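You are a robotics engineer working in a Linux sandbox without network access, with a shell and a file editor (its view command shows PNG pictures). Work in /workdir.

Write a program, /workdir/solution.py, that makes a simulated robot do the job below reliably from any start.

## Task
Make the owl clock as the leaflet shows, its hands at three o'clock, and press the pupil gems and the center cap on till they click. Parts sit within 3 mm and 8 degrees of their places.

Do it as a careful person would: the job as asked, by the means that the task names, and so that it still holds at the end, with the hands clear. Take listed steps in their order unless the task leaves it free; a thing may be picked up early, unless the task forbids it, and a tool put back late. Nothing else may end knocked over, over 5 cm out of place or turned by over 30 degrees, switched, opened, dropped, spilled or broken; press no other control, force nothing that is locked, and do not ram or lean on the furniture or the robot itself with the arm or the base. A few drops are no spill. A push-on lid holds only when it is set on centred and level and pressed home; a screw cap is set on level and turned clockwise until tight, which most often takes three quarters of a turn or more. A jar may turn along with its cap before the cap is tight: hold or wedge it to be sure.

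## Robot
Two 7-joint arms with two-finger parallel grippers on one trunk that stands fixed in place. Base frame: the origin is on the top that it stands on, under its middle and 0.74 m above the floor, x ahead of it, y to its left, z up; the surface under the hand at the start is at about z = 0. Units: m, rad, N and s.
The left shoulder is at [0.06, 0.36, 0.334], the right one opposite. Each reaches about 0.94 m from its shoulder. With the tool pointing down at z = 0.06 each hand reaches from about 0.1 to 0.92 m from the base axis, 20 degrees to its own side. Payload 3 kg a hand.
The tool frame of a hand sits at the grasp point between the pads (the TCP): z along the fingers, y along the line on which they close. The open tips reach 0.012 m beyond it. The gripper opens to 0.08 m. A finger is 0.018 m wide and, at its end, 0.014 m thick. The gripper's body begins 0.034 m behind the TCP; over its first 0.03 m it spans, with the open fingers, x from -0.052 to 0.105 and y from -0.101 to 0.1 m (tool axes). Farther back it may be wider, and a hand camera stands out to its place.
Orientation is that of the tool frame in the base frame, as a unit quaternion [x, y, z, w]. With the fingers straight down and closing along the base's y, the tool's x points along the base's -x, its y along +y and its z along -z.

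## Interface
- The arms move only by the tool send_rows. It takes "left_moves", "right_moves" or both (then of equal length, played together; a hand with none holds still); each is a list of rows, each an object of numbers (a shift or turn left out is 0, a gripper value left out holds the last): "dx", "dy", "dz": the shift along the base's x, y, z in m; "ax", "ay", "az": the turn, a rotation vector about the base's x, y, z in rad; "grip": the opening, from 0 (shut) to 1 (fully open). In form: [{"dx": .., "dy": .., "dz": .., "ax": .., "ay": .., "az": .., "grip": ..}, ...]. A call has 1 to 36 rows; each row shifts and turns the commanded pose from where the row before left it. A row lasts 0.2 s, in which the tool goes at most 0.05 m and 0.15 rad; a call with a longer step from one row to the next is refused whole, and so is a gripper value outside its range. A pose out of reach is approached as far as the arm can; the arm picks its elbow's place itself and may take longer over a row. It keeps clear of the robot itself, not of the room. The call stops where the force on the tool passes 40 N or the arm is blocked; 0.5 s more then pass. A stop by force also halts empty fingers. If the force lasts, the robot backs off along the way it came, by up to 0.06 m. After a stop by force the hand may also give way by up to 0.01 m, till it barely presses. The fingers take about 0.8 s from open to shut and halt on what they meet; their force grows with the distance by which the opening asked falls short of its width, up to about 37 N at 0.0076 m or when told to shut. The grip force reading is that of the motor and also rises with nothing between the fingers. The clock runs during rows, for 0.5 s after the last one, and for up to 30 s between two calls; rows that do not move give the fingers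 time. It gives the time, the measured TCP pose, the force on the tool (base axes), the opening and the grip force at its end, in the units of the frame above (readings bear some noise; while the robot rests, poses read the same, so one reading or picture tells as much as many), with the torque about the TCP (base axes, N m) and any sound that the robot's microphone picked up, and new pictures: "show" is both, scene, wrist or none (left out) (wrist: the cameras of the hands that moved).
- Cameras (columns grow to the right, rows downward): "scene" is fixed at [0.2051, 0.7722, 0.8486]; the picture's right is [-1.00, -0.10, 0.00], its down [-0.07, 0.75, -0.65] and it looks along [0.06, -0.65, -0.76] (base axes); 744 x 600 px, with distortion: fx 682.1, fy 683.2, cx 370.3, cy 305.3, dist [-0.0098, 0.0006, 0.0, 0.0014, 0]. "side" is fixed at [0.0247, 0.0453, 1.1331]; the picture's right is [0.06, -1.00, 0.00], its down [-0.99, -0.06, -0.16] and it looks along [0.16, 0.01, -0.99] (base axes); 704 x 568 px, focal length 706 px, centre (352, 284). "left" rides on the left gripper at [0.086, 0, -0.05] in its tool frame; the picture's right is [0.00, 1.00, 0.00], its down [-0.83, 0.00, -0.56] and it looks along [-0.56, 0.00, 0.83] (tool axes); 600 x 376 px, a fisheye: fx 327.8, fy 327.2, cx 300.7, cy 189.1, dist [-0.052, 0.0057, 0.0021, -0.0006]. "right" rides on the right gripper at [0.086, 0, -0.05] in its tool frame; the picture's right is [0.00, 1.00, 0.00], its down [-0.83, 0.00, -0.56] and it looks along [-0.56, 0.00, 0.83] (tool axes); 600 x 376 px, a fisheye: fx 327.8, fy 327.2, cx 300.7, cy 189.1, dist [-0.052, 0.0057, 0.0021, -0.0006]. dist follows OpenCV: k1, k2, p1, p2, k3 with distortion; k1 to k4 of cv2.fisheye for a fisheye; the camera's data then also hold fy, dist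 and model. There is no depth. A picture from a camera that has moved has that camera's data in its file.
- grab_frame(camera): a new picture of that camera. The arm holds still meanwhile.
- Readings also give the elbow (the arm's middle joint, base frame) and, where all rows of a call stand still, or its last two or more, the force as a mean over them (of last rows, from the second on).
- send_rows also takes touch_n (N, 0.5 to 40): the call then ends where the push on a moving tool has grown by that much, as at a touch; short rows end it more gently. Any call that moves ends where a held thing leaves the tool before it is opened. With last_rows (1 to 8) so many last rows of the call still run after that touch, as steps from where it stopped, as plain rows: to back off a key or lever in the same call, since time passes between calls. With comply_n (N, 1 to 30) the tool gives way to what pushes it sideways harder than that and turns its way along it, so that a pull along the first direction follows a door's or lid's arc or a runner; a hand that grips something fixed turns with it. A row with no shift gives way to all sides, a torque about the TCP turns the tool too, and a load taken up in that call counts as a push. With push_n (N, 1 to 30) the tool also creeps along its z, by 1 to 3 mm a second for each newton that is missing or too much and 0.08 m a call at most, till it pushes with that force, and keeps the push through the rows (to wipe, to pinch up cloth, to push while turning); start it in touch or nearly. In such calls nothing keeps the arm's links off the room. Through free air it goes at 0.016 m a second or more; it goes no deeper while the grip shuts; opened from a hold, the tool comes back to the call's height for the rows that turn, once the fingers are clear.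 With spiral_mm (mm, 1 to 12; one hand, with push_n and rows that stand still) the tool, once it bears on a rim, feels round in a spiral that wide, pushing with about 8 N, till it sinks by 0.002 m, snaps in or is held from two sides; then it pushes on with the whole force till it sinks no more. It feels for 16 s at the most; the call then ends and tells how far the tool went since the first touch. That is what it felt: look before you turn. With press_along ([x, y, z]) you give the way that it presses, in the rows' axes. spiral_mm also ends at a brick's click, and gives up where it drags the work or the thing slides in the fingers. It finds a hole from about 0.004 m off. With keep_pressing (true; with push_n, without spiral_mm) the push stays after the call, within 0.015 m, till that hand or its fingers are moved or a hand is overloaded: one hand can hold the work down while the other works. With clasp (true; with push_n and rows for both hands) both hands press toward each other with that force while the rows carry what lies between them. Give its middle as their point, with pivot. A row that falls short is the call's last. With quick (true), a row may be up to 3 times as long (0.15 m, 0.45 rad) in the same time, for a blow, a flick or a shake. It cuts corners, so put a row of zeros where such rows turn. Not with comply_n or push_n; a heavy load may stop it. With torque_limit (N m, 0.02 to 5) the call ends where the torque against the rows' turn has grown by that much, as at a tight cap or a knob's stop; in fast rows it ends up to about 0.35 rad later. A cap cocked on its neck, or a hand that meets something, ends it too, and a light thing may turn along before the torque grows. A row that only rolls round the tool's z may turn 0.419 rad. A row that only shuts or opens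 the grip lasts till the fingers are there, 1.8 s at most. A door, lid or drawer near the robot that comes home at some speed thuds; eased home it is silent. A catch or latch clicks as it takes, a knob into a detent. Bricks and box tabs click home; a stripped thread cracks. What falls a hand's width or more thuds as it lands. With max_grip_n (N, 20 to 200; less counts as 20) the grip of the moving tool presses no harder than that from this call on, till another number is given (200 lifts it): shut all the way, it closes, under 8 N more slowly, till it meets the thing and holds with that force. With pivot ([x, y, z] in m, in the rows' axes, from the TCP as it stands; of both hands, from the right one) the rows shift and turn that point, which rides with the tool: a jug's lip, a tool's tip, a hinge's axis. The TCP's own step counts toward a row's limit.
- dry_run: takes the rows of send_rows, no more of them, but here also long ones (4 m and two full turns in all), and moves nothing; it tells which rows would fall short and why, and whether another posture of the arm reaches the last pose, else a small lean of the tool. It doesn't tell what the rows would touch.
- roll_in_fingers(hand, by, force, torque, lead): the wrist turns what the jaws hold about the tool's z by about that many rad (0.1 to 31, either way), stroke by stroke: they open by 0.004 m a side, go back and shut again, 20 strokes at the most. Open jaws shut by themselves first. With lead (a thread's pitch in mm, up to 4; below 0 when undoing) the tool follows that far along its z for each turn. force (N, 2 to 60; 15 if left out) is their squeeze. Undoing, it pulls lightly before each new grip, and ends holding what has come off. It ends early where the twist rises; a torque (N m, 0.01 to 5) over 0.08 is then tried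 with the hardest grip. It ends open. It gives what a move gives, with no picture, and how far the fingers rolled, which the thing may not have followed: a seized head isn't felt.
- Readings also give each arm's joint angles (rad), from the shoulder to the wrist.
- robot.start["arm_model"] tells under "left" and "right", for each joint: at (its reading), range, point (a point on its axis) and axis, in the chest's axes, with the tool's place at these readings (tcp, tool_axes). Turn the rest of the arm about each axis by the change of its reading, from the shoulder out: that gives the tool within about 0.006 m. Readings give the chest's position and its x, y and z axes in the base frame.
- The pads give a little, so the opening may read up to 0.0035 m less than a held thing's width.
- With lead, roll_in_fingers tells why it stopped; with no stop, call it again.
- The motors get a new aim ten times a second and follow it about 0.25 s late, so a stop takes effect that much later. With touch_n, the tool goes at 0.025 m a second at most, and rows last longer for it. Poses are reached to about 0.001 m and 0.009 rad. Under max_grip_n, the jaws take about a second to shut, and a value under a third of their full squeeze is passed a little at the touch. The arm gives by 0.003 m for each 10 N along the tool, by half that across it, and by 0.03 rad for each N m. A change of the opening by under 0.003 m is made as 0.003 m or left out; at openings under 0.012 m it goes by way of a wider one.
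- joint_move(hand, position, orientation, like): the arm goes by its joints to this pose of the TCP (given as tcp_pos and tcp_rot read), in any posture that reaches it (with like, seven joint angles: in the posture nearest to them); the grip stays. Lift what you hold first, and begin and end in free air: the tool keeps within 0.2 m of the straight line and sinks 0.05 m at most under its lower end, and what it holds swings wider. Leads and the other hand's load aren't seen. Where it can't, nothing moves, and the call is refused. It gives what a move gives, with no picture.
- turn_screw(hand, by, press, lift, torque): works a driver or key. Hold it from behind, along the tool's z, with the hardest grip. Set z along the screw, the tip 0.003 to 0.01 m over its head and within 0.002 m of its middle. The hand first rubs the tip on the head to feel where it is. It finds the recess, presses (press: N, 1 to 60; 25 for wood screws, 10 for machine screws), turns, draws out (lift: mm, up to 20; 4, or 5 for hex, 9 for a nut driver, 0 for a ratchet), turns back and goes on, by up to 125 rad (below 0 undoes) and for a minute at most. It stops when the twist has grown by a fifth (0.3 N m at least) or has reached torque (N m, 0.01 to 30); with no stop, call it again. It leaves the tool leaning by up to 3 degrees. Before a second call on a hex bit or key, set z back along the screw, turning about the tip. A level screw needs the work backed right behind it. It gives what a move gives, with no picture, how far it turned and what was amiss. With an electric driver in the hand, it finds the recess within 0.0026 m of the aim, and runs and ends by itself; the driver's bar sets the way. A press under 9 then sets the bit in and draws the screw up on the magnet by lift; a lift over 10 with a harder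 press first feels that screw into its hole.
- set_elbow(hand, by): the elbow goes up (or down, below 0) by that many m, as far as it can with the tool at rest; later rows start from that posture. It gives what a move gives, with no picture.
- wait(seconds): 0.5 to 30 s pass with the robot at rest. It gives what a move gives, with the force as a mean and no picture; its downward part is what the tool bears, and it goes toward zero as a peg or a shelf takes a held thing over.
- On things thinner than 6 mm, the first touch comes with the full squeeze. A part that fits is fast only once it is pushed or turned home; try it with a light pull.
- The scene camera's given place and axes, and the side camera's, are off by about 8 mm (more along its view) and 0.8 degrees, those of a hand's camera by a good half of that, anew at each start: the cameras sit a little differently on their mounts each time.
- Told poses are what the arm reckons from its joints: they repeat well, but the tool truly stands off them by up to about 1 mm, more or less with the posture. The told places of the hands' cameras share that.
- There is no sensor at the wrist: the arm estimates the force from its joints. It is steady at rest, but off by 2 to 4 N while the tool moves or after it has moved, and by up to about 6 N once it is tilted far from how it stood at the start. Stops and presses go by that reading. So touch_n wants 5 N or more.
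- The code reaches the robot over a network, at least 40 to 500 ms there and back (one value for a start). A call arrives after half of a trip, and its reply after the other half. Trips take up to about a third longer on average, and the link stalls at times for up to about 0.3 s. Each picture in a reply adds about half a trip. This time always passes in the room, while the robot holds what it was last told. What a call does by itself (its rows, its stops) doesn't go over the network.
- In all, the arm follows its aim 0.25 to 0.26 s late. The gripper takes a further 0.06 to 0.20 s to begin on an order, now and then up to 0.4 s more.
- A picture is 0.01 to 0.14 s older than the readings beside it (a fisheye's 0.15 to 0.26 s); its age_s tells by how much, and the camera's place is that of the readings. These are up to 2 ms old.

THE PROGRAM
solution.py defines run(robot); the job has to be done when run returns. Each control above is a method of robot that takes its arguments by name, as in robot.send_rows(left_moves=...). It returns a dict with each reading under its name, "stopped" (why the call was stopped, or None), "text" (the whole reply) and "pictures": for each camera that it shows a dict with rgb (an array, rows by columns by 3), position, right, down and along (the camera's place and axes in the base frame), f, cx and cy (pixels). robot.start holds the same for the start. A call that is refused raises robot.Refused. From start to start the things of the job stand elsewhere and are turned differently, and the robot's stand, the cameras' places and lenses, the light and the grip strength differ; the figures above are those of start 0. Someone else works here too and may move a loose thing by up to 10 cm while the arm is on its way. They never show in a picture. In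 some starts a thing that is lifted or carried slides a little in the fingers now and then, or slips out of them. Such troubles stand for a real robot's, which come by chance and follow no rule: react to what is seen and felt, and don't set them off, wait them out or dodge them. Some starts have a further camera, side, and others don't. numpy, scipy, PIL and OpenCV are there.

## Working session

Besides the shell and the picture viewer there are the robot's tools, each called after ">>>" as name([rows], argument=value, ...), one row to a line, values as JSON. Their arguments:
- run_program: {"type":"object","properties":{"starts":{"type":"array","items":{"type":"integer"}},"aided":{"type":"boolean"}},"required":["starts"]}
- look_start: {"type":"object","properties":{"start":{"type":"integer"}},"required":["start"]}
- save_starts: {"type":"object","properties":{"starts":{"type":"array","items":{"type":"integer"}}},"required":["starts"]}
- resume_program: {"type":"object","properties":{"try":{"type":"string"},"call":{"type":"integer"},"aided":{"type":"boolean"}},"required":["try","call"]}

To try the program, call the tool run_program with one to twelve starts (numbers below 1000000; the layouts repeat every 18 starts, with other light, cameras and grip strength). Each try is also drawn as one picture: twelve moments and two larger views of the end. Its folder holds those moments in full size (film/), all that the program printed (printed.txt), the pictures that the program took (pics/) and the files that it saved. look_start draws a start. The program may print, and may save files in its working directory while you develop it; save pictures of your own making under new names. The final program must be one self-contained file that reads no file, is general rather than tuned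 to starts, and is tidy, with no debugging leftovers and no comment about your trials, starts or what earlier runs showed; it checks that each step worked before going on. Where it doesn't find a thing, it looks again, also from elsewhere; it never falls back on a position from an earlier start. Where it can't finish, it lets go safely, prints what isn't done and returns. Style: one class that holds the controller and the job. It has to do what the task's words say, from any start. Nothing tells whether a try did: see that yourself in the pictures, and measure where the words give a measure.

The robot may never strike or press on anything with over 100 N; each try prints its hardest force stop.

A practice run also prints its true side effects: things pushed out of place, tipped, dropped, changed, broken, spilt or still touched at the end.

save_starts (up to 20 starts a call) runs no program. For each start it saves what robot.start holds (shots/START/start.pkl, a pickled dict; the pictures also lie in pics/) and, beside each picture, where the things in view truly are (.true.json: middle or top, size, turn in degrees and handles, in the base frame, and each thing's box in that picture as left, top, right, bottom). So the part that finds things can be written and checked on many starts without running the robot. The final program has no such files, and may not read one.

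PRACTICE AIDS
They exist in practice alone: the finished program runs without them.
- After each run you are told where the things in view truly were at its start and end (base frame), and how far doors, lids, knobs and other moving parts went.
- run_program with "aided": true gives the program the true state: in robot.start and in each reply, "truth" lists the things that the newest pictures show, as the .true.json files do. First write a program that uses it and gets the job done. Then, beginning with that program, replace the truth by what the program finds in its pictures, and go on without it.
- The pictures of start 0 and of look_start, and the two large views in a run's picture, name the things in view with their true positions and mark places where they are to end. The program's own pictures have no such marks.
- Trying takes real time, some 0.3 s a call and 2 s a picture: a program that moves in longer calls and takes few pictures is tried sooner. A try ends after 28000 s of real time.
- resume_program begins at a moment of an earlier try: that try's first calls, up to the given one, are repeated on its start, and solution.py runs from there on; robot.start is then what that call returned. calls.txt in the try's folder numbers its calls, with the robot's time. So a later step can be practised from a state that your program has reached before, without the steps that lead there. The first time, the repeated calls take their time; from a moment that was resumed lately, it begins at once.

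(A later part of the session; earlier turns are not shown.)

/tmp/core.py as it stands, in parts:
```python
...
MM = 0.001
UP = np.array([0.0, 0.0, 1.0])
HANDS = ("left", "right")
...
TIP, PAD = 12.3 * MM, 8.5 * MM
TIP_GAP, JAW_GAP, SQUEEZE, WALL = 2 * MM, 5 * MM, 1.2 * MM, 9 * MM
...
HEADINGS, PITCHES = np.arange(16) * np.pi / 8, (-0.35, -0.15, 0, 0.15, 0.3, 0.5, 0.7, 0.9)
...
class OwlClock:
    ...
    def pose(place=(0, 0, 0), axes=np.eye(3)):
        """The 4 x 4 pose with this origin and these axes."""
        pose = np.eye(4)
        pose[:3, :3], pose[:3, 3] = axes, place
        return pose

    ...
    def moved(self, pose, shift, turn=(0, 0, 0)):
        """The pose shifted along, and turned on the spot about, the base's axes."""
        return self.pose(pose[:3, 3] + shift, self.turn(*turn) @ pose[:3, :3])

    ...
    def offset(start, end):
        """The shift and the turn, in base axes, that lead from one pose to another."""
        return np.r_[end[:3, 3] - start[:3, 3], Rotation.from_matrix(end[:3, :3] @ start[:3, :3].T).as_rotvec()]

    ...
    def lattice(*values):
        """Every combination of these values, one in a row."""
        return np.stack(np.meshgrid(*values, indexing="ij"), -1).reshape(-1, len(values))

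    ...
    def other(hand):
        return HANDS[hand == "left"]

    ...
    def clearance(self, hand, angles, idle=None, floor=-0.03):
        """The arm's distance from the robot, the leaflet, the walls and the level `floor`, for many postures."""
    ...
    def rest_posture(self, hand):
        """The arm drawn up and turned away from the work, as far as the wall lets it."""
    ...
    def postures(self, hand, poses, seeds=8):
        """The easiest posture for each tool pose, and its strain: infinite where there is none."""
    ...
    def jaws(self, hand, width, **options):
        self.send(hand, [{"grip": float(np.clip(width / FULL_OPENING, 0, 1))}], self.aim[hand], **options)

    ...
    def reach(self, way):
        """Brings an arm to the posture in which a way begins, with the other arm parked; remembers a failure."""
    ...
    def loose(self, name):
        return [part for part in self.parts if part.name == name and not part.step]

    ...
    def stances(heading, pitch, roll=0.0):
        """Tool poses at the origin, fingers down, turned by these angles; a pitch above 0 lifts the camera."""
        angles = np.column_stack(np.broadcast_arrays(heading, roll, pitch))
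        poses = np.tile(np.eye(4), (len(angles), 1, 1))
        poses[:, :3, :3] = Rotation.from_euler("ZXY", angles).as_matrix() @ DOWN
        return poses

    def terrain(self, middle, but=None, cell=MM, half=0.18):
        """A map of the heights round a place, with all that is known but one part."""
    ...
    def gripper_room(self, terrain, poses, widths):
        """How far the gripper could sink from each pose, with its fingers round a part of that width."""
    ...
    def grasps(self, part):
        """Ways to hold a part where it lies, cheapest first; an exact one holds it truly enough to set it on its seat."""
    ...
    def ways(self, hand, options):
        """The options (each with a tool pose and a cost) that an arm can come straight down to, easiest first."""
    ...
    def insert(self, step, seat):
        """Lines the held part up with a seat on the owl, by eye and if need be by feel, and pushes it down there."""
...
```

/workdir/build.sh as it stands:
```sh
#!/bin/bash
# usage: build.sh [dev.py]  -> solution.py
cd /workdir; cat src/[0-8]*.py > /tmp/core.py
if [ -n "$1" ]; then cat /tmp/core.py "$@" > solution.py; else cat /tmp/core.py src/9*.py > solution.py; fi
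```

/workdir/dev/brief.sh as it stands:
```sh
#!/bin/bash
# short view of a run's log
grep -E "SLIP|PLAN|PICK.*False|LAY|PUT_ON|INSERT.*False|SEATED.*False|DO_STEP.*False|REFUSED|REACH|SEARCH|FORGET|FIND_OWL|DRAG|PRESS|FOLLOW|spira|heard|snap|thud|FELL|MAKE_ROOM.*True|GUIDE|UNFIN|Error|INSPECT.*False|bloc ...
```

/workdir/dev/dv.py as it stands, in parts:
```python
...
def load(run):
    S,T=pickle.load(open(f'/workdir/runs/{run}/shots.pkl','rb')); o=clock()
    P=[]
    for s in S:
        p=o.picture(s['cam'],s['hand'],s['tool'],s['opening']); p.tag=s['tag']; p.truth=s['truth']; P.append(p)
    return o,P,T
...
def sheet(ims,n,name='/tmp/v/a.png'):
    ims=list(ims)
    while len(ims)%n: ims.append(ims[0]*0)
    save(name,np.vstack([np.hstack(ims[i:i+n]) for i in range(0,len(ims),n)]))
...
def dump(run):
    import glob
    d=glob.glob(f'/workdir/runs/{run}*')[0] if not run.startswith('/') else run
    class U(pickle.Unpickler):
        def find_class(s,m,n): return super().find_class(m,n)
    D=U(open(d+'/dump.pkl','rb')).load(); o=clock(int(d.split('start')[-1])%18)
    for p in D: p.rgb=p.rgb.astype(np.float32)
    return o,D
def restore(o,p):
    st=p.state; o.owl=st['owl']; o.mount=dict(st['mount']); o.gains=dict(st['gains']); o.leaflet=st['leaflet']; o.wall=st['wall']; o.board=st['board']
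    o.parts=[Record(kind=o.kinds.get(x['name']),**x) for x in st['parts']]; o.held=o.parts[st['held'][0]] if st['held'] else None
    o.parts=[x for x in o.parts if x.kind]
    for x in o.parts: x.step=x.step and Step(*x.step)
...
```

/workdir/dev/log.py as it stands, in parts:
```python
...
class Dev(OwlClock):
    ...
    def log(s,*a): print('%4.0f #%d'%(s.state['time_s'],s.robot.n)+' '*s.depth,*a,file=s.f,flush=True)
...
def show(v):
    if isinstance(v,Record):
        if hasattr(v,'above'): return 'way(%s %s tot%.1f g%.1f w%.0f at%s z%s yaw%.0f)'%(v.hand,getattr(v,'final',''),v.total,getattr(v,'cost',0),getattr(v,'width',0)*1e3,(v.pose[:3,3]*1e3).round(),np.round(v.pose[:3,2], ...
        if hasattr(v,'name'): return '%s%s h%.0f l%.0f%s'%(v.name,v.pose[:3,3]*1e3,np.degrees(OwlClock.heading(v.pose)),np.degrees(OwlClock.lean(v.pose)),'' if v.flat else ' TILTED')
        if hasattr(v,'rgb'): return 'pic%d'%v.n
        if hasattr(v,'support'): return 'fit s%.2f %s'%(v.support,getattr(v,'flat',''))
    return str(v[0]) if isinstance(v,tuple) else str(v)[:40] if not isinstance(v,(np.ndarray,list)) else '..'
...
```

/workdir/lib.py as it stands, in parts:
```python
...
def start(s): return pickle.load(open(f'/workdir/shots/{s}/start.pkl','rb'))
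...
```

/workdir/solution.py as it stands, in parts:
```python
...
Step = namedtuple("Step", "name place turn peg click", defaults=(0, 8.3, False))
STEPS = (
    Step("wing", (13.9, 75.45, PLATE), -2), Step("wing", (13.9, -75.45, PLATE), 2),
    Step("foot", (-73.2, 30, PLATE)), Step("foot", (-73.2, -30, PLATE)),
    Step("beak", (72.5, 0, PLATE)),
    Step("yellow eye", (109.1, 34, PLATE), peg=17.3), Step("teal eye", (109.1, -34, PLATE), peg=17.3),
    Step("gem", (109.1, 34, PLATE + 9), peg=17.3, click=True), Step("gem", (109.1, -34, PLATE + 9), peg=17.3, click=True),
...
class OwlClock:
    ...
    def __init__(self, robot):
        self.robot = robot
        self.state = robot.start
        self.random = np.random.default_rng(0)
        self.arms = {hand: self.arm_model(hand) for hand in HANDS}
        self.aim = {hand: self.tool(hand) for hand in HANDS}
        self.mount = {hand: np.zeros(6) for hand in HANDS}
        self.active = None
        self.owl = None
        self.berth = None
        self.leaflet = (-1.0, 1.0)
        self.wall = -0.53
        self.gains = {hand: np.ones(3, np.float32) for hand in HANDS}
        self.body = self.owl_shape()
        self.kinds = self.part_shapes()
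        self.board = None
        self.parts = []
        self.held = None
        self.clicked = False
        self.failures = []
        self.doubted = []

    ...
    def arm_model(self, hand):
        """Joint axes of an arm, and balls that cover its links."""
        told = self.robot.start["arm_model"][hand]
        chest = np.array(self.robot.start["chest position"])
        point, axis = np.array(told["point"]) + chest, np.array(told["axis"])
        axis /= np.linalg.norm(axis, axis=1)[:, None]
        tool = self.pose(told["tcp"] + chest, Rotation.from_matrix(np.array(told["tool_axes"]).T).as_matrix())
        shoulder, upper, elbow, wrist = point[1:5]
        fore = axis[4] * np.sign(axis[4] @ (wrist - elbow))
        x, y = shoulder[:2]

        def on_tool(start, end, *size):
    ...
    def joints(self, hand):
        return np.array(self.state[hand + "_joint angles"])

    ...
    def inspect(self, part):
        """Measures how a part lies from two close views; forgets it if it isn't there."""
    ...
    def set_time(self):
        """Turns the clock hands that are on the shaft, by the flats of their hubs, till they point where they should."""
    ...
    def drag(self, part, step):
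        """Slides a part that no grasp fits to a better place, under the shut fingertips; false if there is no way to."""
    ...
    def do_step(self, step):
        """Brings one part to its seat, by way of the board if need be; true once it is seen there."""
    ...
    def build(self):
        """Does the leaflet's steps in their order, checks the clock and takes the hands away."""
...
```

```bash
cd /workdir; dev/brief.sh runs/021_start105 190 | sed -n '5,60p'; echo; grep -n -B12 -A4 "40 N\|passed" runs/021_start107/log.txt | cut -c1-190 | head -40
```

```text
 187 #95 PLAN wing[ 400. -231.4 8.6] h127 l0 -> way(left True tot0.7 g0.5 w33 at[ 395. -225. 23.] z[0.0, 0.0, -1.0] yaw127)
 224 #115 FOLLOW_HOLD pic28 -> True
 237 #124 PUT_ON wing -> True
 252 #134 PLAN foot[ 44. 222.6 0.4] h159 l0 -> way(left False tot5.3 g3.8 w37 at[ 49. 217. 19.] z[-0.32, 0.71, -0.62] yaw-66)
 282 #151 PICK foot[ 44. 222.3 0.4] h159 l0 -> False
 299 #160 PLAN foot[ 28.1 252.5 1. ] h-112 l7 TILTED -> None
 299 #160 PLAN foot[ 83.1 252.5 1. ] h-112 l7 TILTED -> way(right False tot7.3 g3.4 w37 at[ 86. 251. 18.] z[-0.3, 0.72, -0.62] yaw-66)
 299 #160 PLAN foot[ 75.7 280. 1. ] h-112 l7 TILTED -> None
 299 #160 PLAN foot[ 55.6 300.2 1. ] h-112 l7 TILTED -> None
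 299 #160 PLAN foot[ 28.1 307.5 1. ] h-112 l7 TILTED -> None
 299 #160 PLAN foot[ 0.6 300.2 1. ] h-112 l7 TILTED -> None
 299 #160 PLAN foot[-19.6 280. 1. ] h-112 l7 TILTED -> None
 299 #160 PLAN foot[-26.9 252.5 1. ] h-112 l7 TILTED -> None
 299 #160 PLAN foot[-19.6 225. 1. ] h-112 l7 TILTED -> way(right False tot6.5 g3.4 w39 at[-18. 221. 16.] z[-0.03, 0.15, -0.99] yaw89)
 299 #160 PLAN foot[ 0.6 204.9 1. ] h-112 l7 TILTED -> way(right False tot3.4 g1.0 w39 at[ 3. 208. 16.] z[-0.04, 0.0, -1.0] yaw90)
 299 #160 PLAN foot[ 28.1 197.5 1. ] h-112 l7 TILTED -> way(right False tot2.9 g1.0 w39 at[ 30. 200. 16.] z[-0.04, 0.0, -1.0] yaw90)
 299 #160 PLAN foot[ 55.6 204.9 1. ] h-112 l7 TILTED -> way(right False tot3.6 g1.0 w39 at[ 58. 208. 16.] z[-0.04, 0.0, -1.0] yaw90)
 299 #160 PLAN foot[ 75.7 225. 1. ] h-112 l7 TILTED -> way(left False tot4.0 g3.4 w37 at[ 79. 224. 18.] z[-0.3, 0.72, -0.62] yaw-66)
 299 #160 DRAG foot[ 28.1 252.5 1. ] h-112 l7 TILTED -> False
 358 #173 PLAN foot[ 29. 250.8 0.3] h-112 l0 -> None
 358 #173 PLAN foot[ 84. 250.8 0.3] h-112 l0 -> way(left False tot6.9 g3.8 w39 at[ 85. 250. 19.] z[0.01, 0.78, -0.62] yaw-91)
 358 #173 PLAN foot[ 76.7 278.3 0.3] h-112 l0 -> None
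 358 #173 PLAN foot[ 56.5 298.5 0.3] h-112 l0 -> None
 358 #173 PLAN foot[ 29. 305.8 0.3] h-112 l0 -> None
 358 #173 PLAN foot[ 1.5 298.5 0.3] h-112 l0 -> None
 358 #173 PLAN foot[-18.6 278.3 0.3] h-112 l0 -> None
 358 #173 PLAN foot[-26. 250.8 0.3] h-112 l0 -> None
 358 #173 PLAN foot[-18.6 223.3 0.3] h-112 l0 -> way(left False tot5.2 g2.5 w36 at[-18. 224. 18.] z[0.24, 0.6, -0.76] yaw-112)
 358 #173 PLAN foot[ 1.5 203.2 0.3] h-112 l0 -> way(right False tot3.3 g1.0 w39 at[ 3. 207. 15.] z[0.0, 0.0, -1.0] yaw89)
 358 #173 PLAN foot[ 29. 195.8 0.3] h-112 l0 -> way(right False tot2.8 g1.0 w39 at[ 30. 199. 15.] z[0.0, 0.0, -1.0] yaw89)
 358 #173 PLAN foot[ 56.5 203.2 0.3] h-112 l0 -> way(right False tot3.3 g1.0 w39 at[ 58. 207. 15.] z[0.0, 0.0, -1.0] yaw89)
 358 #173 PLAN foot[ 76.7 223.3 0.3] h-112 l0 -> way(left False tot4.5 g3.8 w37 at[ 80. 223. 19.] z[-0.3, 0.72, -0.62] yaw-67)
 358 #173 DRAG foot[ 29. 250.8 0.3] h-112 l0 -> False
 405 #182 PLAN foot[ 29.1 250.7 -0.1] h-112 l0 -> None
 405 #182 PLAN foot[ 84.1 250.7 -0.1] h-112 l0 -> None
 405 #182 PLAN foot[ 76.7 278.2 -0.1] h-112 l0 -> None
 405 #182 PLAN foot[ 56.6 298.4 -0.1] h-112 l0 -> None
 405 #182 PLAN foot[ 29.1 305.7 -0.1] h-112 l0 -> None
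 405 #182 PLAN foot[ 1.6 298.4 -0.1] h-112 l0 -> None
 405 #182 PLAN foot[-18.5 278.2 -0.1] h-112 l0 -> None
 405 #182 PLAN foot[-25.9 250.7 -0.1] h-112 l0 -> None
 405 #182 PLAN foot[-18.5 223.2 -0.1] h-112 l0 -> way(left False tot5.6 g2.5 w36 at[-18. 224. 18.] z[0.24, 0.6, -0.76] yaw-112)
 405 #182 PLAN foot[ 1.6 203.1 -0.1] h-112 l0 -> way(right False tot3.3 g1.0 w39 at[ 3. 206. 14.] z[0.0, 0.0, -1.0] yaw89)
 405 #182 PLAN foot[ 29.1 195.7 -0.1] h-112 l0 -> way(right False tot3.0 g1.0 w39 at[ 30. 199. 14.] z[0.0, 0.0, -1.0] yaw89)
 405 #182 PLAN foot[ 56.6 203.1 -0.1] h-112 l0 -> way(right False tot3.3 g1.0 w39 at[ 58. 206. 14.] z[0.0, 0.0, -1.0] yaw89)
 405 #182 PLAN foot[ 76.7 223.2 -0.1] h-112 l0 -> way(right False tot5.3 g3.0 w37 at[ 78. 226. 17.] z[-0.13, 0.32, -0.94] yaw113)
 405 #182 DRAG foot[ 29.1 250.7 -0.1] h-112 l0 -> False
 451 #191 PLAN foot[ 28.9 250.6 0.5] h-112 l0 -> None
 451 #191 PLAN foot[ 83.9 250.6 0.5] h-112 l0 -> way(left False tot6.9 g3.8 w39 at[ 85. 250. 19.] z[0.01, 0.78, -0.62] yaw-91)
 451 #191 PLAN foot[ 76.6 278.1 0.5] h-112 l0 -> None
 451 #191 PLAN foot[ 56.4 298.2 0.5] h-112 l0 -> None
 451 #191 PLAN foot[ 28.9 305.6 0.5] h-112 l0 -> None
 451 #191 PLAN foot[ 1.4 298.2 0.5] h-112 l0 -> None
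 451 #191 PLAN foot[-18.7 278.1 0.5] h-112 l0 -> None
 451 #191 PLAN foot[-26.1 250.6 0.5] h-112 l0 -> None
 451 #191 PLAN foot[-18.7 223.1 0.5] h-112 l0 -> way(left False tot5.6 g2.5 w36 at[-18. 224. 18.] z[0.24, 0.6, -0.76] yaw-112)

373- 666 #475   fit pick red [107, 108, 109] s0.98 n359 [0.  0.  0.1] [ 0.1 -0.  -0.3]
374- 666 #475   fit pick red [109] s0.94 n106 [-0.1  0.  -0. ] [ 0.1  0.1 -0.4]
375- 668 #476   send l True grip z23.5 [-0.   0.6  0.5] [-0.2 -0.   0.2] F[-1.1  1.6  1.1] w15.7
376- 670 #478   fit pick red [110] s0.99 n68 [0.1 0.5 0. ] [-0.   0.2  2.2]
377- 670 #478   fit pick red [110] s0.99 n68 [ 0.3  0.  -0.2] [-0.   0.5  0. ]
378- 673 #480  PICK hour hand[223.9 -85.6   8.6] h69 l0 -> True
379- 680 #484     fit follow_hold red [111] s0.80 n57 [ 1.5 -0.3 -0.3] [-0.2  0.6  0. ]
380- 680 #484    fit insert owl [111] s0.98 n424 [-1.1  0.5  0.4] [-0.   0.1 -0.1]
381- 683 #487     fit follow_hold red [112] s0.89 n62 [ 0.8 -0.3 -0.1] [-0.2 -1.5 -0. ]
382- 683 #487    fit insert owl [111, 112] s0.98 n837 [-0.  -0.   0.4] [-0.   0.1  0. ]
383- 684 #488    send l True touch=12 z85.1 [-0.1 -0.2  0.8] [0.  0.1 0.2] F[ 1.2 -0.2  1.8] w15.7
384- 685 #489    send l True touch=12 z78.4 [-0.5 -0.1 -0.9] [0.  0.1 0.2] F[0.9 0.  1.7] w15.7
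385: 685 #490    REPLY send_rows stopped in row 11 (left hand): the force on the tool passed its limit at 40 N (the reading 
386- 688 #490    send l False touch=10 z49.9 [0.3 0.2 1.3] [0.  0.1 0.2] F[ 1.1 -0.2  3.6] w15.7
387- 688 #490   INSERT hour hand -> True
388- 690 #492   send l True grip z49.9 [0. 0. 0.] [0. 0. 0.] F[ 1.2 -0.3  3.4] w26.7
389- 692 #493  PUT_ON hour hand -> True
```

```bash
cd /workdir && grep -n "#13[4-9] \|#14[0-9] \|#15[0-1] " runs/021_start105/log.txt | cut -c1-200; cat > /tmp/t.py <<'E'
import sys; sys.path.insert(0,'/workdir/dev')
from dv import *
o,D=dump('021_start105')
ims=[]
for p in D[31:40]:
    restore(o,p); print(p.n,p.by,end='; ')
    ims.append(cv2.resize((255*(p.rgb/255)**.8).astype(np.uint8),(450,282)))
sheet(ims,3)
E
rm -f /tmp/v/a.png; python3 /tmp/t.py
```

```text
102: 252 #134   RECOGNISE -> fit s0.96 True
103: 252 #134  INSPECT foot[ 44.  222.6   0.4] h159 l0 -> True
104: 252 #134  PLAN foot[ 44.  222.6   0.4] h159 l0 -> way(left False tot5.3 g3.8 w37 at[ 49. 217.  19.] z[-0.32, 0.71, -0.62] yaw-66)
105: 261 #136   send l True grip z115.0 [-0.3  0.6 -0. ] [-0.1 -0.1  0.1] F[ 1.5 -0.6  0.7] w46.4
106: 264 #139   fit pick pink [33] s0.98 n150 [ 0.   0.1 -0.4] [ 0.1 -0.  -0.1]
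107: 267 #140   send l True touch=12 z44.0 [ 0.2  0.5 -0. ] [-0.1 -0.1 -0. ] F[ 1.  -1.9  0.5] w46.4
108: 268 #142   fit pick pink [33, 34] s0.99 n337 [ 0.1 -0.1  0.1] [ 0.   0.  -0.1]
109: 271 #143   send l True touch=12 z19.5 [ 0.1 -0.7  0.7] [-0.1 -0.1  0. ] F[ 1.8 -0.3  1.1] w46.4
110: 272 #145   fit pick pink [33, 34, 35] s0.99 n553 [-0.1 -0.  -0. ] [ 0.   0.  -0.1]
111: 272 #145   fit pick pink [35] s0.99 n215 [-0.1 -0.1 -0.1] [-0.1  0.1 -0.1]
112: 275 #146   send l True grip z19.3 [ 0.1 -0.6  0.5] [-0.1 -0.1  0. ] F[ 1.8 -0.2  0.9] w0.0
113: 280 #150   send l True grip z19.2 [ 0.1 -0.6 -0.1] [-0.1 -0.1  0. ] F[ 1.8 -0.2  0.9] w47.1
114: 282 #151  PICK foot[ 44.  222.3   0.4] h159 l0 -> False
31 look; 32 look; 33 pick; 34 pick; 35 pick; 36 pick; 37 look; 38 look; 39 look; 
```

View /tmp/v/a.png

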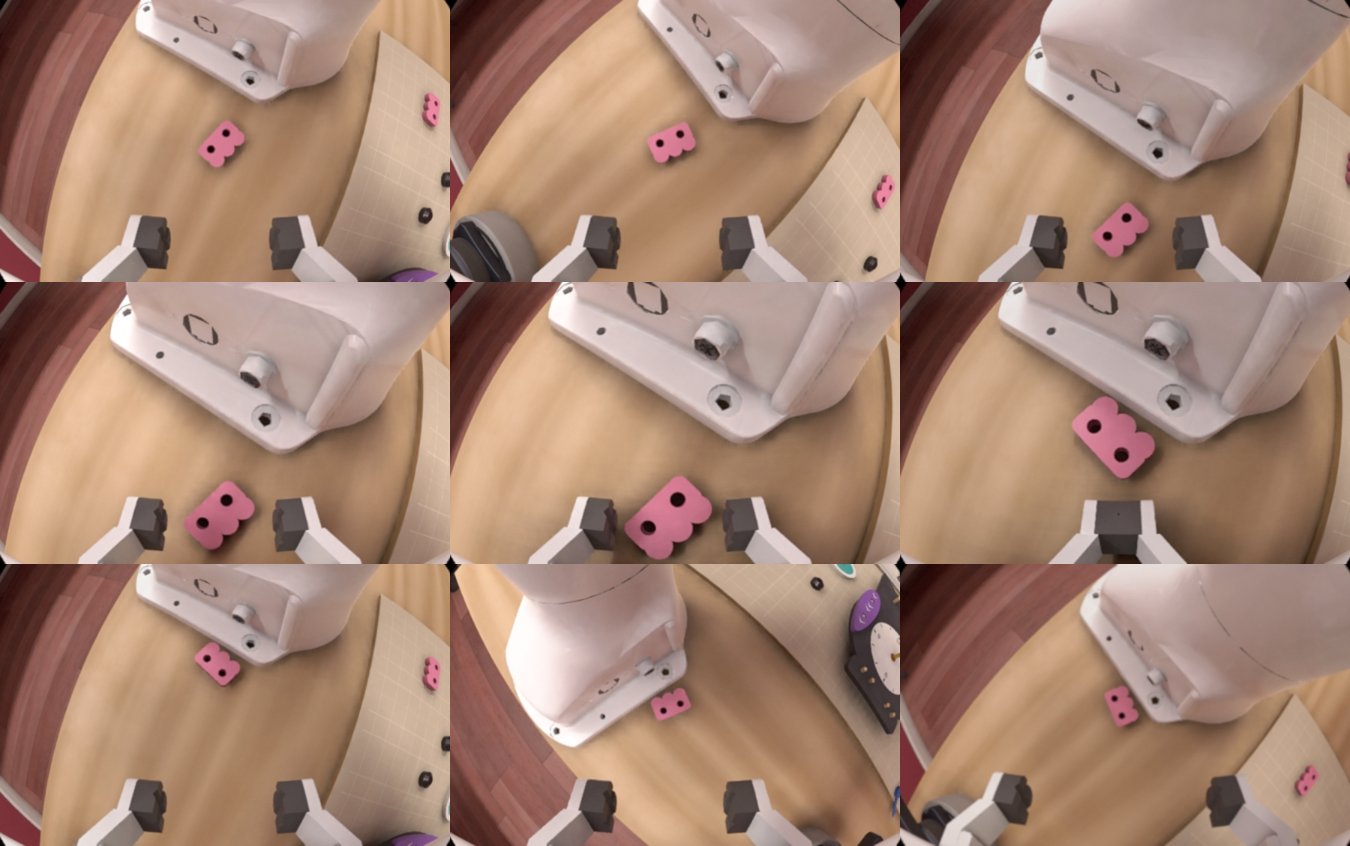

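```bash
cd /workdir && cat > /tmp/t.py <<'E'
import sys,time; sys.path.insert(0,'/workdir/dev')
from dv import *
o,D=dump('021_start105')
p=D[33]; restore(o,p)
o.state=dict(o.state); 
for h in HANDS: o.state[h+'_joint angles']=o.rest_posture(h)
part=min(o.loose('foot'),key=lambda q:q.pose[0,3]); print(part.pose[:3,3],o.heading(part.pose))
G=o.grasps(part); print(len(G))
rows=[]
for h in HANDS:
    W=[]
    for i in range(0,len(G),24): W+=o.ways(h,G[i:i+24])
    W.sort(key=lambda w:w.total)
    seen={}
    for w in W:
        k=round(w.width*1e3)
        seen[k]=seen.get(k,0)+1
        if seen[k]<=2: print(h,'tot %.1f cost %.1f w%d z'%(w.total,w.cost,k),w.pose[:3,2],'y',w.pose[:3,1],'room %.0f'%(1e3*o.clearance(h,w.above[None],o.rest_posture(o.other(h)))[0]))
# drag poses
heading,pitch,roll=o.lattice(HEADINGS,PITCHES,[0,-.25,.25]).T
for at in ([.044,.222],[.029,.2507]):
  poses=o.stances(heading,pitch,roll); edge=np.c_[-PAD*np.sign(pitch),-PAD*np.sign(roll),np.full(len(poses),TIP)]
  poses[:,:3,3]=np.r_[at,.009]-np.einsum('nij,nj->ni',poses[:,:3,:3],edge)
  ter=o.terrain(np.r_[at,0],part); free=np.flatnonzero(o.gripper_room(ter,poses,-JAW_GAP)>3*MM)
  for h in HANDS:
    t=time.time(); W=o.ways(h,[Record(pose=poses[k],cost=0,k=k) for k in free])
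    print(at,h,len(free),len(W),'%.0fs'%(time.time()-t),[('%.1f'%w.total,round(np.degrees(heading[w.k])),pitch[w.k].item(),roll[w.k].item()) for w in W[:5]])
E
python3 /tmp/t.py
```

```text
[0.04 0.22 0.  ] 2.778002765154303
397
left tot 5.4 cost 3.8 w37 z [-0.32  0.71 -0.62] y [0.91 0.41 0.  ] room 36
right tot 5.0 cost 2.2 w30 z [ 0.    0.15 -0.99] y [-1.    0.02  0.  ] room 23
right tot 5.2 cost 2.8 w30 z [ 0.    0.15 -0.99] y [-1.    0.02  0.  ] room 22
right tot 6.1 cost 3.5 w37 z [-0.26  0.59 -0.76] y [0.91 0.41 0.  ] room 45
right tot 6.3 cost 3.6 w37 z [-0.14  0.31 -0.94] y [-0.91 -0.41  0.  ] room 17
[0.044, 0.222] left 320 1 1s [('1.7', 292, 0.9, 0.0)]
[0.044, 0.222] right 320 7 1s [('1.9', 90, -0.35, 0.25), ('2.6', 90, -0.35, 0.0), ('3.0', 292, 0.5, 0.25), ('3.2', 270, 0.7, 0.0), ('3.3', 315, 0.9, 0.0)]
[0.029, 0.2507] left 320 0 1s []
[0.029, 0.2507] right 320 0 1s []
```

>>> save_starts(starts=[105])

```text
shots/105: start.pkl, pics/000_scene.true.json, pics/000_right.true.json, pics/000_left.true.json, pics/000_side.true.json
```

```bash
cd /workdir && cat > dev/resume.py <<'E'
"""usage: resume.py RUN PICTURE [extra.py ...] -> solution.py that goes on from the state known at that picture (needs shots/START)"""
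import sys,pickle,base64,os
sys.path.insert(0,'/workdir/dev')
from dv import *
run,k=sys.argv[1],int(sys.argv[2]); o,D=dump(run); n=int(run.split('start')[-1])
st=pickle.load(open(f'/workdir/shots/{n}/start.pkl','rb')); st={a:st[a] for a in('arm_model','chest position')}
blob=base64.b64encode(pickle.dumps((st,D[k].state))).decode()
extra=''.join(open(f).read() for f in sys.argv[3:])
open('/tmp/x.py','w').write(open('/workdir/dev/log.py').read()+f'''
import base64
def resumed(robot,cls=None):
    st,S=pickle.loads(base64.b64decode("{blob}"))
    robot.start.update(st); o=(cls or Dev)(robot)
    o.owl=S['owl']; o.mount=S['mount']; o.gains=S['gains']; o.leaflet=S['leaflet']; o.wall=S['wall']; o.board=S['board']; o.berth=o.owl[:3,3]
    o.parts=[Record(kind=o.kinds[x['name']],**x) for x in S['parts']]; o.held=o.parts[S['held'][0]] if S['held'] else None
    for x in o.parts: x.step=x.step and STEPS[STEPS.index(Step(*x.step))]
    o.active=min(HANDS,key=lambda h:-np.abs(o.joints(h)-o.rest_posture(h)).max())
    return o
COUNT=12
def work(d):
    for step in [s for s in STEPS if all(p.step is not s for p in d.parts)][:COUNT]:
        if not d.do_step(step): break
        d.set_time()
def run(robot):
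    d=resumed(robot)
    try: work(d)
    except Exception: traceback.print_exc(); d.log(traceback.format_exc())
    finally: pickle.dump(d.dump,open('dump.pkl','wb'))
'''+extra)
os.system('cd /workdir; ./build.sh /tmp/x.py')
E
cat > /tmp/y.py <<'E'
def work(d):
    for k in range(4):
        part=min(d.loose('foot'),key=lambda q:q.pose[0,3])
        if not d.inspect(part): break
        d.drag(part,STEPS[2]); d.log('expected',part.pose[:3,3]*1e3)
    d.inspect(part)
E
python3 dev/resume.py 021_start105 33 /tmp/y.py
```

```text
(no output)
```

>>> resume_program(try="021_start105", call=134)

```text
start 105: the program ran to its end; ended at 492 s after 58 calls; force stops 0; side effects: none; picture: runs/023_start105/film.png
truly, at the start (base frame, m): owl clock body middle [0.325, 0.08, 0.036], turned -90.0 degrees; owl wing middle [0.42, 0.359, 0.014], turned -17.0 degrees; yellow eye disc middle [0.442, -0.082, 0.014], turned -137.0 degrees; owl foot middle [0.253, 0.346, 0.014], turned -94.0 degrees; owl wing middle [0.402, -0.236, 0.014], turned 37.0 degrees; teal eye disc middle [0.373, 0.219, 0.014], turned -72.0 degrees; owl foot middle [0.047, 0.22, 0.005], turned 69.0 degrees; owl beak middle [0.357, -0.064, 0.014], turned -115.0 degrees; hour hand middle [0.236, -0.07, 0.014], turned -90.0 degrees; minute hand middle [0.167, -0.1, 0.014], turned 134.0 degrees; pupil gem middle [0.284, 0.23, 0.016], turned 180.0 degrees; pupil gem middle [0.31, 0.28, 0.016], turned -90.0 degrees; center cap middle [0.32, -0.125, 0.016], turned -90.0 degrees; owl clock leaflet middle [0.603, 0.07, 0.133], turned -90.0 degrees; beige project board middle [0.325, 0.08, 0.005], turned -90.0 degrees
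truly, at the end (base frame, m): owl clock body middle [0.325, 0.081, 0.036], turned -90.0 degrees; owl wing middle [0.299, 0.158, 0.039], turned -92.0 degrees; yellow eye disc middle [0.442, -0.082, 0.014], turned -137.0 degrees; owl foot middle [0.253, 0.346, 0.014], turned -94.0 degrees; owl wing middle [0.301, 0.007, 0.039], turned -88.0 degrees; teal eye disc middle [0.373, 0.219, 0.014], turned -72.0 degrees; owl foot middle [0.047, 0.22, 0.005], turned 69.0 degrees; owl beak middle [0.357, -0.064, 0.014], turned -115.0 degrees; hour hand middle [0.236, -0.07, 0.014], turned -90.0 degrees; minute hand middle [0.167, -0.1, 0.014], turned 134.0 degrees; pupil gem middle [0.284, 0.23, 0.016], turned 180.0 degrees; pupil gem middle [0.31, 0.28, 0.016], turned -90.0 degrees; center cap middle [0.32, -0.125, 0.016], turned -90.0 degrees; beige project board middle [0.325, 0.08, 0.005], turned -90.0 degrees
```

```bash
cd /workdir && grep -v "PLAN\|fit " runs/023_start105/log.txt | cut -c1-180 | head -40; grep PLAN runs/023_start105/log.txt | head -12 | cut -c12-150
```

```text
 262 #6 INSPECT foot[ 43.9 222.4   0.6] h159 l0 -> True
 296 #8  send l True grip z114.9 [-0.4  0.5 -0.1] [ 0.2 -0.  -0.1] F[ 2.3 -1.  -1.1] w0.0
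 298 #10  REPLY send_rows stopped in row 7 (left hand): the force on the tool changed by as much as was asked; the c 
 300 #10  send l False touch=6 z23.5 [-0.2  0.3  1.6] [ 0.2 -0.  -0.1] F[ 2.1 -0.4  0.9] w0.0
 304 #11  send l False push_=8 z14.8 [0. 0. 0.] [0. 0. 0.] F[-6.6  7.2 10.3] w0.0
 306 #12  FELL left [0.944, 0.03, 0.419, 2.787, 0.143, 1.22, 0.079] [-0.14, -0.6, -0.01, 2.601, -0.005, 1.141, -1.567] room 26 time_s: 306.2 / left_tcp_pos: [0.0734, 0.1709, 0.1129
 306 #12  send l False  z112.9 [ 1.4 -3.2 -2.1] [-0.6 -0.5  0. ] F[ 0.7  0.3 -1.8] w0.0
 306 #12 DRAG foot[ 71.4 174.8   0.6] h159 l0 -> True
 306 #12 expected [ 71.4 174.8   0.6]
 315 #18 INSPECT foot[ 44.  222.    0.2] h159 l0 -> True
 349 #20  send l True grip z115.0 [ 0.4 -0.1 -0. ] [-0.2 -0.1 -0.1] F[ 1.3 -2.1  0.8] w0.0
 351 #22  REPLY send_rows stopped in row 7 (left hand): the force on the tool changed by as much as was asked; the c 
 354 #22  send l False touch=6 z24.0 [0.2 0.3 2.5] [ 0.   0.1 -0.1] F[ 0.3 -1.   2.3] w0.0
 358 #23  send l False push_=8 z14.6 [0. 0. 0.] [0. 0. 0.] F[-4.3  7.9 10.7] w0.0
 360 #24  FELL left [1.038, 0.03, 0.325, 2.787, 0.145, 1.222, 0.075] [-0.14, -0.6, -0.01, 2.601, -0.005, 1.141, -1.567] room 26 time_s: 359.7 / left_tcp_pos: [0.0737, 0.1706, 0.113
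 360 #24  send l False  z113.0 [ 2.3 -3.4 -2. ] [-0.7 -0.5  0.1] F[ 1.3 -0.3 -0.5] w0.0
 360 #24 DRAG foot[ 71.5 174.4   0.2] h159 l0 -> True
 360 #24 expected [ 71.5 174.4   0.2]
 369 #30 INSPECT foot[ 44.2 221.8   0.4] h159 l0 -> True
 415 #36  send r True grip z115.0 [ 0.5 -0.2  0. ] [ 0.2  0.1 -0. ] F[-3.  -2.  -0.7] w0.0
 416 #37  FELL right [1.15, 0.483, 0.475, 2.285, 0.489, 0.072, -0.468] [-1.237, -0.602, 0.033, 2.602, 0.024, 1.138, -1.592] room 30 time_s: 416.2 / left_tcp_pos: [0.1911, 0.6968, 0
 416 #37  send r False  z97.9 [ 0.3 -0.  47.4] [ 0.2  0.1 -0. ] F[-1.9 -0.8  1.6] w0.0
 417 #38  FELL right [1.15, 0.483, 0.475, 2.285, 0.489, 0.072, -0.468] [-1.237, -0.602, 0.033, 2.602, 0.024, 1.138, -1.592] room 30 time_s: 417.4 / left_tcp_pos: [0.1911, 0.6968, 0
 417 #38  send r False touch=6 z97.9 [ 0.3 -0.  74.4] [ 0.2  0.1 -0. ] F[-1.9 -0.8  1.7] w0.0
 421 #39  send r False push_=8 z60.1 [0. 0. 0.] [0. 0. 0.] F[-4.5 -1.4  0.4] w0.0
 423 #40 DRAG foot[ 71.7 174.1   0.4] h159 l0 -> True
 423 #40 expected [ 71.7 174.1   0.4]
 436 #46 INSPECT foot[ 44.8 221.8  -0.1] h159 l0 -> True
 470 #48  send r True grip z115.1 [ 0.2 -0.1  0.1] [-0.3 -0.1  0.2] F[-3.4 -1.5 -0.7] w0.0
 472 #49  FELL right [1.115, 0.489, 0.494, 2.292, 0.374, 0.075, -0.377] [-1.237, -0.602, 0.033, 2.602, 0.024, 1.138, -1.59] room 30 time_s: 471.9 / left_tcp_pos: [0.1911, 0.6967, 0
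 472 #49  send r False  z98.1 [ 0.3  0.2 48.1] [-0.3 -0.1  0.2] F[-3.2 -0.1  2.4] w0.0
 473 #50  FELL right [1.115, 0.492, 0.492, 2.29, 0.374, 0.072, -0.377] [-1.237, -0.602, 0.033, 2.602, 0.024, 1.138, -1.59] room 31 time_s: 473.1 / left_tcp_pos: [0.1911, 0.6968, 0.
 473 #50  send r False touch=6 z97.0 [ 0.4 -0.2 74. ] [-0.3 -0.1  0.2] F[-3.3  0.3  2. ] w0.0
 477 #51  send r False push_=8 z59.5 [0. 0. 0.] [0. 0. 0.] F[-2.8 -1.4  0.6] w0.0
 478 #52 DRAG foot[ 72.3 174.2  -0.1] h159 l0 -> True
 478 #52 expected [ 72.3 174.2  -0.1]
 491 #58 INSPECT foot[ 44.8 221.8  -0.1] h159 l0 -> True
AN foot[ 98.9 222.4   0.6] h159 l0 -> way(right False tot3.9 g3.0 w37 at[103. 220.  17.] z[-0.14, 0.31, -0.94] yaw114)
AN foot[ 91.6 249.9   0.6] h159 l0 -> way(right False tot8.0 g3.8 w30 at[ 95. 244.  19.] z[0.02, 0.78, -0.62] yaw-91)
AN foot[ 71.4 270.1   0.6] h159 l0 -> None
AN foot[ 43.9 277.4   0.6] h159 l0 -> None
AN foot[ 16.4 270.1   0.6] h159 l0 -> None
AN foot[ -3.7 249.9   0.6] h159 l0 -> None
AN foot[-11.1 222.4   0.6] h159 l0 -> None
AN foot[ -3.7 194.9   0.6] h159 l0 -> way(right True tot2.7 g0.0 w23 at[ -0. 194.  15.] z[0.0, 0.0, -1.0] yaw69)
AN foot[ 16.4 174.8   0.6] h159 l0 -> way(right True tot3.5 g1.2 w23 at[ 20. 174.  16.] z[-0.05, -0.14, -0.99] yaw69)
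AN foot[ 43.9 167.4   0.6] h159 l0 -> way(right True tot2.6 g0.0 w23 at[ 47. 166.  15.] z[0.0, 0.0, -1.0] yaw69)
AN foot[ 71.4 174.8   0.6] h159 l0 -> way(right True tot2.2 g0.6 w23 at[ 73. 170.  15.] z[0.0, 0.0, -1.0] yaw69)
AN foot[ 91.6 194.9   0.6] h159 l0 -> way(right True tot3.4 g1.2 w23 at[ 95. 193.  16.] z[0.05, 0.14, -0.99] yaw69)
```

```bash
cd /workdir; cat > /tmp/y.py <<'E'
def work(d):
    part=min(d.loose('foot'),key=lambda q:q.pose[0,3])
    G=d.grasps(part); W=[]
    for i in range(0,len(G),24): W+=d.ways('right',G[i:i+24])
    w=min(W,key=lambda w:w.total); d.log(show(w))
    d.reach(w); d.jaws('right',.04)
    out=[]
    for y in (.222,.205):
      for h in (90,70,110,270,250,290):
        for p in (-.35,0,.3,.6):
            P=d.stances(np.radians([h]),p)[0]; P[:3,3]=[.044,y,.002]-P[:3,:3]@[-PAD*np.sign(p),0,TIP]
            q,st=d.postures('right',P[None]); room=d.clearance('right',q)[0]
            rows=[]; a=d.aim['right']
            for g in (d.moved(P,UP*.1),P):
                rows.append(dict(zip(("dx","dy","dz","ax","ay","az"),map(float,d.offset(a,g))))); a=g
            t=d.robot.dry_run(right_moves=rows)['text']
            d.log(y,h,p,'room %.0f strain %.1f'%(room*1e3,st[0]),t[-330:].replace('\n',' / '))
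E
python3 dev/resume.py 021_start105 33 /tmp/y.py
```

```text
(no output)
```

>>> resume_program(try="021_start105", call=134)

```text
start 105: the program ran to its end; ended at 295 s after 54 calls; force stops 0; side effects: none; picture: runs/024_start105/film.png
truly, at the start (base frame, m): owl clock body middle [0.325, 0.08, 0.036], turned -90.0 degrees; owl wing middle [0.42, 0.359, 0.014], turned -17.0 degrees; yellow eye disc middle [0.442, -0.082, 0.014], turned -137.0 degrees; owl foot middle [0.253, 0.346, 0.014], turned -94.0 degrees; owl wing middle [0.402, -0.236, 0.014], turned 37.0 degrees; teal eye disc middle [0.373, 0.219, 0.014], turned -72.0 degrees; owl foot middle [0.047, 0.22, 0.005], turned 69.0 degrees; owl beak middle [0.357, -0.064, 0.014], turned -115.0 degrees; hour hand middle [0.236, -0.07, 0.014], turned -90.0 degrees; minute hand middle [0.167, -0.1, 0.014], turned 134.0 degrees; pupil gem middle [0.284, 0.23, 0.016], turned 180.0 degrees; pupil gem middle [0.31, 0.28, 0.016], turned -90.0 degrees; center cap middle [0.32, -0.125, 0.016], turned -90.0 degrees; owl clock leaflet middle [0.603, 0.07, 0.133], turned -90.0 degrees; beige project board middle [0.325, 0.08, 0.005], turned -90.0 degrees
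truly, at the end (base frame, m): owl clock body middle [0.325, 0.081, 0.036], turned -90.0 degrees; owl wing middle [0.299, 0.158, 0.039], turned -92.0 degrees; yellow eye disc middle [0.442, -0.082, 0.014], turned -137.0 degrees; owl foot middle [0.253, 0.346, 0.014], turned -94.0 degrees; owl wing middle [0.301, 0.007, 0.039], turned -88.0 degrees; teal eye disc middle [0.373, 0.219, 0.014], turned -72.0 degrees; owl foot middle [0.047, 0.22, 0.005], turned 69.0 degrees; owl beak middle [0.357, -0.064, 0.014], turned -115.0 degrees; hour hand middle [0.236, -0.07, 0.014], turned -90.0 degrees; minute hand middle [0.167, -0.1, 0.014], turned 134.0 degrees; pupil gem middle [0.284, 0.23, 0.016], turned 180.0 degrees; pupil gem middle [0.31, 0.28, 0.016], turned -90.0 degrees; center cap middle [0.32, -0.125, 0.016], turned -90.0 degrees; beige project board middle [0.325, 0.08, 0.005], turned -90.0 degrees
```

```bash
cd /workdir && sed -n 3,5p runs/024_start105/log.txt | cut -c1-420; tail -48 runs/024_start105/log.txt | sed -E 's/^ *[0-9]+ #[0-9]+ //; s/(strain [^ ]+).*every row is in reach.*/\1 OK/; s/right hand would fall short//; s/would stop about//; s/another posture of the arm reaches the last pose/OTHER/; s/no clear posture[^\/]*/NONE/' | cut -c1-175
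```

```text
 268 #7 SHORT w 2: the arm would meet the robot's body; short by 0.075 m and 0.0 rad; no clear posture reaches the last pose from here; it does with the tool turned by [0.0, -0.244, -0.087] rad about the base axes)
 268 #7 0.222 90 -0.35 room 25 strain 2.2 right hand would fall short: row 2 (row 2: the arm would meet the robot's body; short by 0.075 m and 0.0 rad; no clear posture reaches the last pose from here; it does with the tool turned by [0.0, -0.244, -0.087] rad about the base axes)
 268 #8 SHORT  (row 1: the arm would meet the other arm; short by 0.002 m and 0.07 rad; no clear posture reaches the last pose from here; it does with the tool turned by [0.367, 0.367, 0.0] rad about the base axes)
0.222 290 0 room -31 strain inf : row 1, 2 (row 1: the arm would meet the other arm; short by 0.002 m and 1.798 rad; NONE
SHORT  (row 1: the arm would meet the other arm; short by 0.005 m and 1.85 rad; NONE
0.222 290 0.3 room -6 strain inf : row 1, 2 (row 1: the arm would meet the other arm; short by 0.005 m and 1.85 rad; NONE
SHORT (row 1: the arm would meet the other arm; short by 0.003 m and 1.833 rad; NONE
0.222 290 0.6 room 18 strain 3.4 : row 1, 2 (row 1: the arm would meet the other arm; short by 0.003 m and 1.833 rad; NONE
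0.205 90 -0.35 room 38 strain 2.9 OK
0.205 90 0 room 23 strain 2.1 OK
SHORT 2 (row 1: the arm would meet the other arm; short by 0.016 m and 0.349 rad; NONE
0.205 90 0.3 room -16 strain inf : row 1, 2 (row 1: the arm would meet the other arm; short by 0.016 m and 0.349 rad; NONE
SHORT : row 1, 2 (row 1: the arm would meet the other arm; short by 0.014 m and 0.663 rad; NONE
0.205 90 0.6 room -81 strain inf : row 1, 2 (row 1: the arm would meet the other arm; short by 0.014 m and 0.663 rad; NONE
0.205 70 -0.35 room 17 strain 3.0 OK
SHORT (row 2: the arm would meet the robot's body; short by 0.09 m and 0.0 rad; NONE
0.205 70 0 room -1 strain inf : row 2 (row 2: the arm would meet the robot's body; short by 0.09 m and 0.0 rad; NONE
SHORT row 1: the arm would meet the other arm; short by 0.016 m and 0.436 rad; NONE
0.205 70 0.3 room -16 strain inf : row 1, 2 (row 1: the arm would meet the other arm; short by 0.016 m and 0.436 rad; NONE
SHORT : row 1, 2 (row 1: the arm would meet the other arm; short by 0.015 m and 0.716 rad; NONE
0.205 70 0.6 room -70 strain inf : row 1, 2 (row 1: the arm would meet the other arm; short by 0.015 m and 0.716 rad; NONE
0.205 110 -0.35 room 27 strain 2.0 OK
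0.205 110 0 room 8 strain inf OK
SHORT (row 1: the arm would meet the other arm; short by 0.016 m and 0.454 rad; NONE
0.205 110 0.3 room -8 strain inf : row 1, 2 (row 1: the arm would meet the other arm; short by 0.016 m and 0.454 rad; NONE
SHORT : row 1, 2 (row 1: the arm would meet the other arm; short by 0.015 m and 0.733 rad; NONE
0.205 110 0.6 room -47 strain inf : row 1, 2 (row 1: the arm would meet the other arm; short by 0.015 m and 0.733 rad; NONE
SHORT : row 1, 2 (row 1: the arm would meet the robot's body; short by 0.015 m and 2.339 rad; NONE
0.205 270 -0.35 room -37 strain inf : row 1, 2 (row 1: the arm would meet the robot's body; short by 0.015 m and 2.339 rad; NONE
SHORT : row 1, 2 (row 1: the arm would meet the other arm; short by 0.011 m and 2.059 rad; NONE
0.205 270 0 room -28 strain inf : row 1, 2 (row 1: the arm would meet the other arm; short by 0.011 m and 2.059 rad; NONE
SHORT ow 1: the arm would meet the other arm; short by 0.008 m and 2.094 rad; NONE
0.205 270 0.3 room -3 strain inf : row 1, 2 (row 1: the arm would meet the other arm; short by 0.008 m and 2.094 rad; NONE
SHORT : row 1, 2 (row 1: the arm would meet the other arm; short by 0.01 m and 1.972 rad; OTHER)
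0.205 270 0.6 room -45 strain inf : row 1, 2 (row 1: the arm would meet the other arm; short by 0.01 m and 1.972 rad; OTHER)
SHORT : row 1, 2 (row 1: the arm would meet the robot's body; short by 0.016 m and 2.251 rad; NONE
0.205 250 -0.35 room -30 strain inf : row 1, 2 (row 1: the arm would meet the robot's body; short by 0.016 m and 2.251 rad; NONE
SHORT : row 1, 2 (row 1: the arm would meet the robot's body; short by 0.011 m and 1.92 rad; NONE
0.205 250 0 room -22 strain inf : row 1, 2 (row 1: the arm would meet the robot's body; short by 0.011 m and 1.92 rad; NONE
SHORT ow 1: the arm would meet the other arm; short by 0.008 m and 1.885 rad; NONE
0.205 250 0.3 room 1 strain inf : row 1, 2 (row 1: the arm would meet the other arm; short by 0.008 m and 1.885 rad; NONE
SHORT : row 1, 2 (row 1: the arm would meet the robot's body; short by 0.011 m and 1.833 rad; OTHER)
0.205 250 0.6 room 17 strain 3.3 : row 1, 2 (row 1: the arm would meet the robot's body; short by 0.011 m and 1.833 rad; OTHER)
SHORT : row 1, 2 (row 1: the arm would meet the robot's body; short by 0.014 m and 1.937 rad; NONE
0.205 290 -0.35 room -27 strain inf : row 1, 2 (row 1: the arm would meet the robot's body; short by 0.014 m and 1.937 rad; NONE
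SHORT : row 1, 2 (row 1: the arm would meet the other arm; short by 0.01 m and 1.745 rad; NONE
0.205 290 0 room -17 strain inf : row 1, 2 (row 1: the arm would meet the other arm; short by 0.01 m and 1.745 rad; NONE
SHORT (row 1: the arm would meet the other arm; short by 0.008 m and 1.763 rad; NONE
0.205 290 0.3 room 8 strain inf : row 1, 2 (row 1: the arm would meet the other arm; short by 0.008 m and 1.763 rad; NONE
SHORT : row 1, 2 (row 1: the arm would meet the other arm; short by 0.01 m and 1.745 rad; OTHER)
0.205 290 0.6 room 34 strain 2.0 : row 1, 2 (row 1: the arm would meet the other arm; short by 0.01 m and 1.745 rad; OTHER)
```

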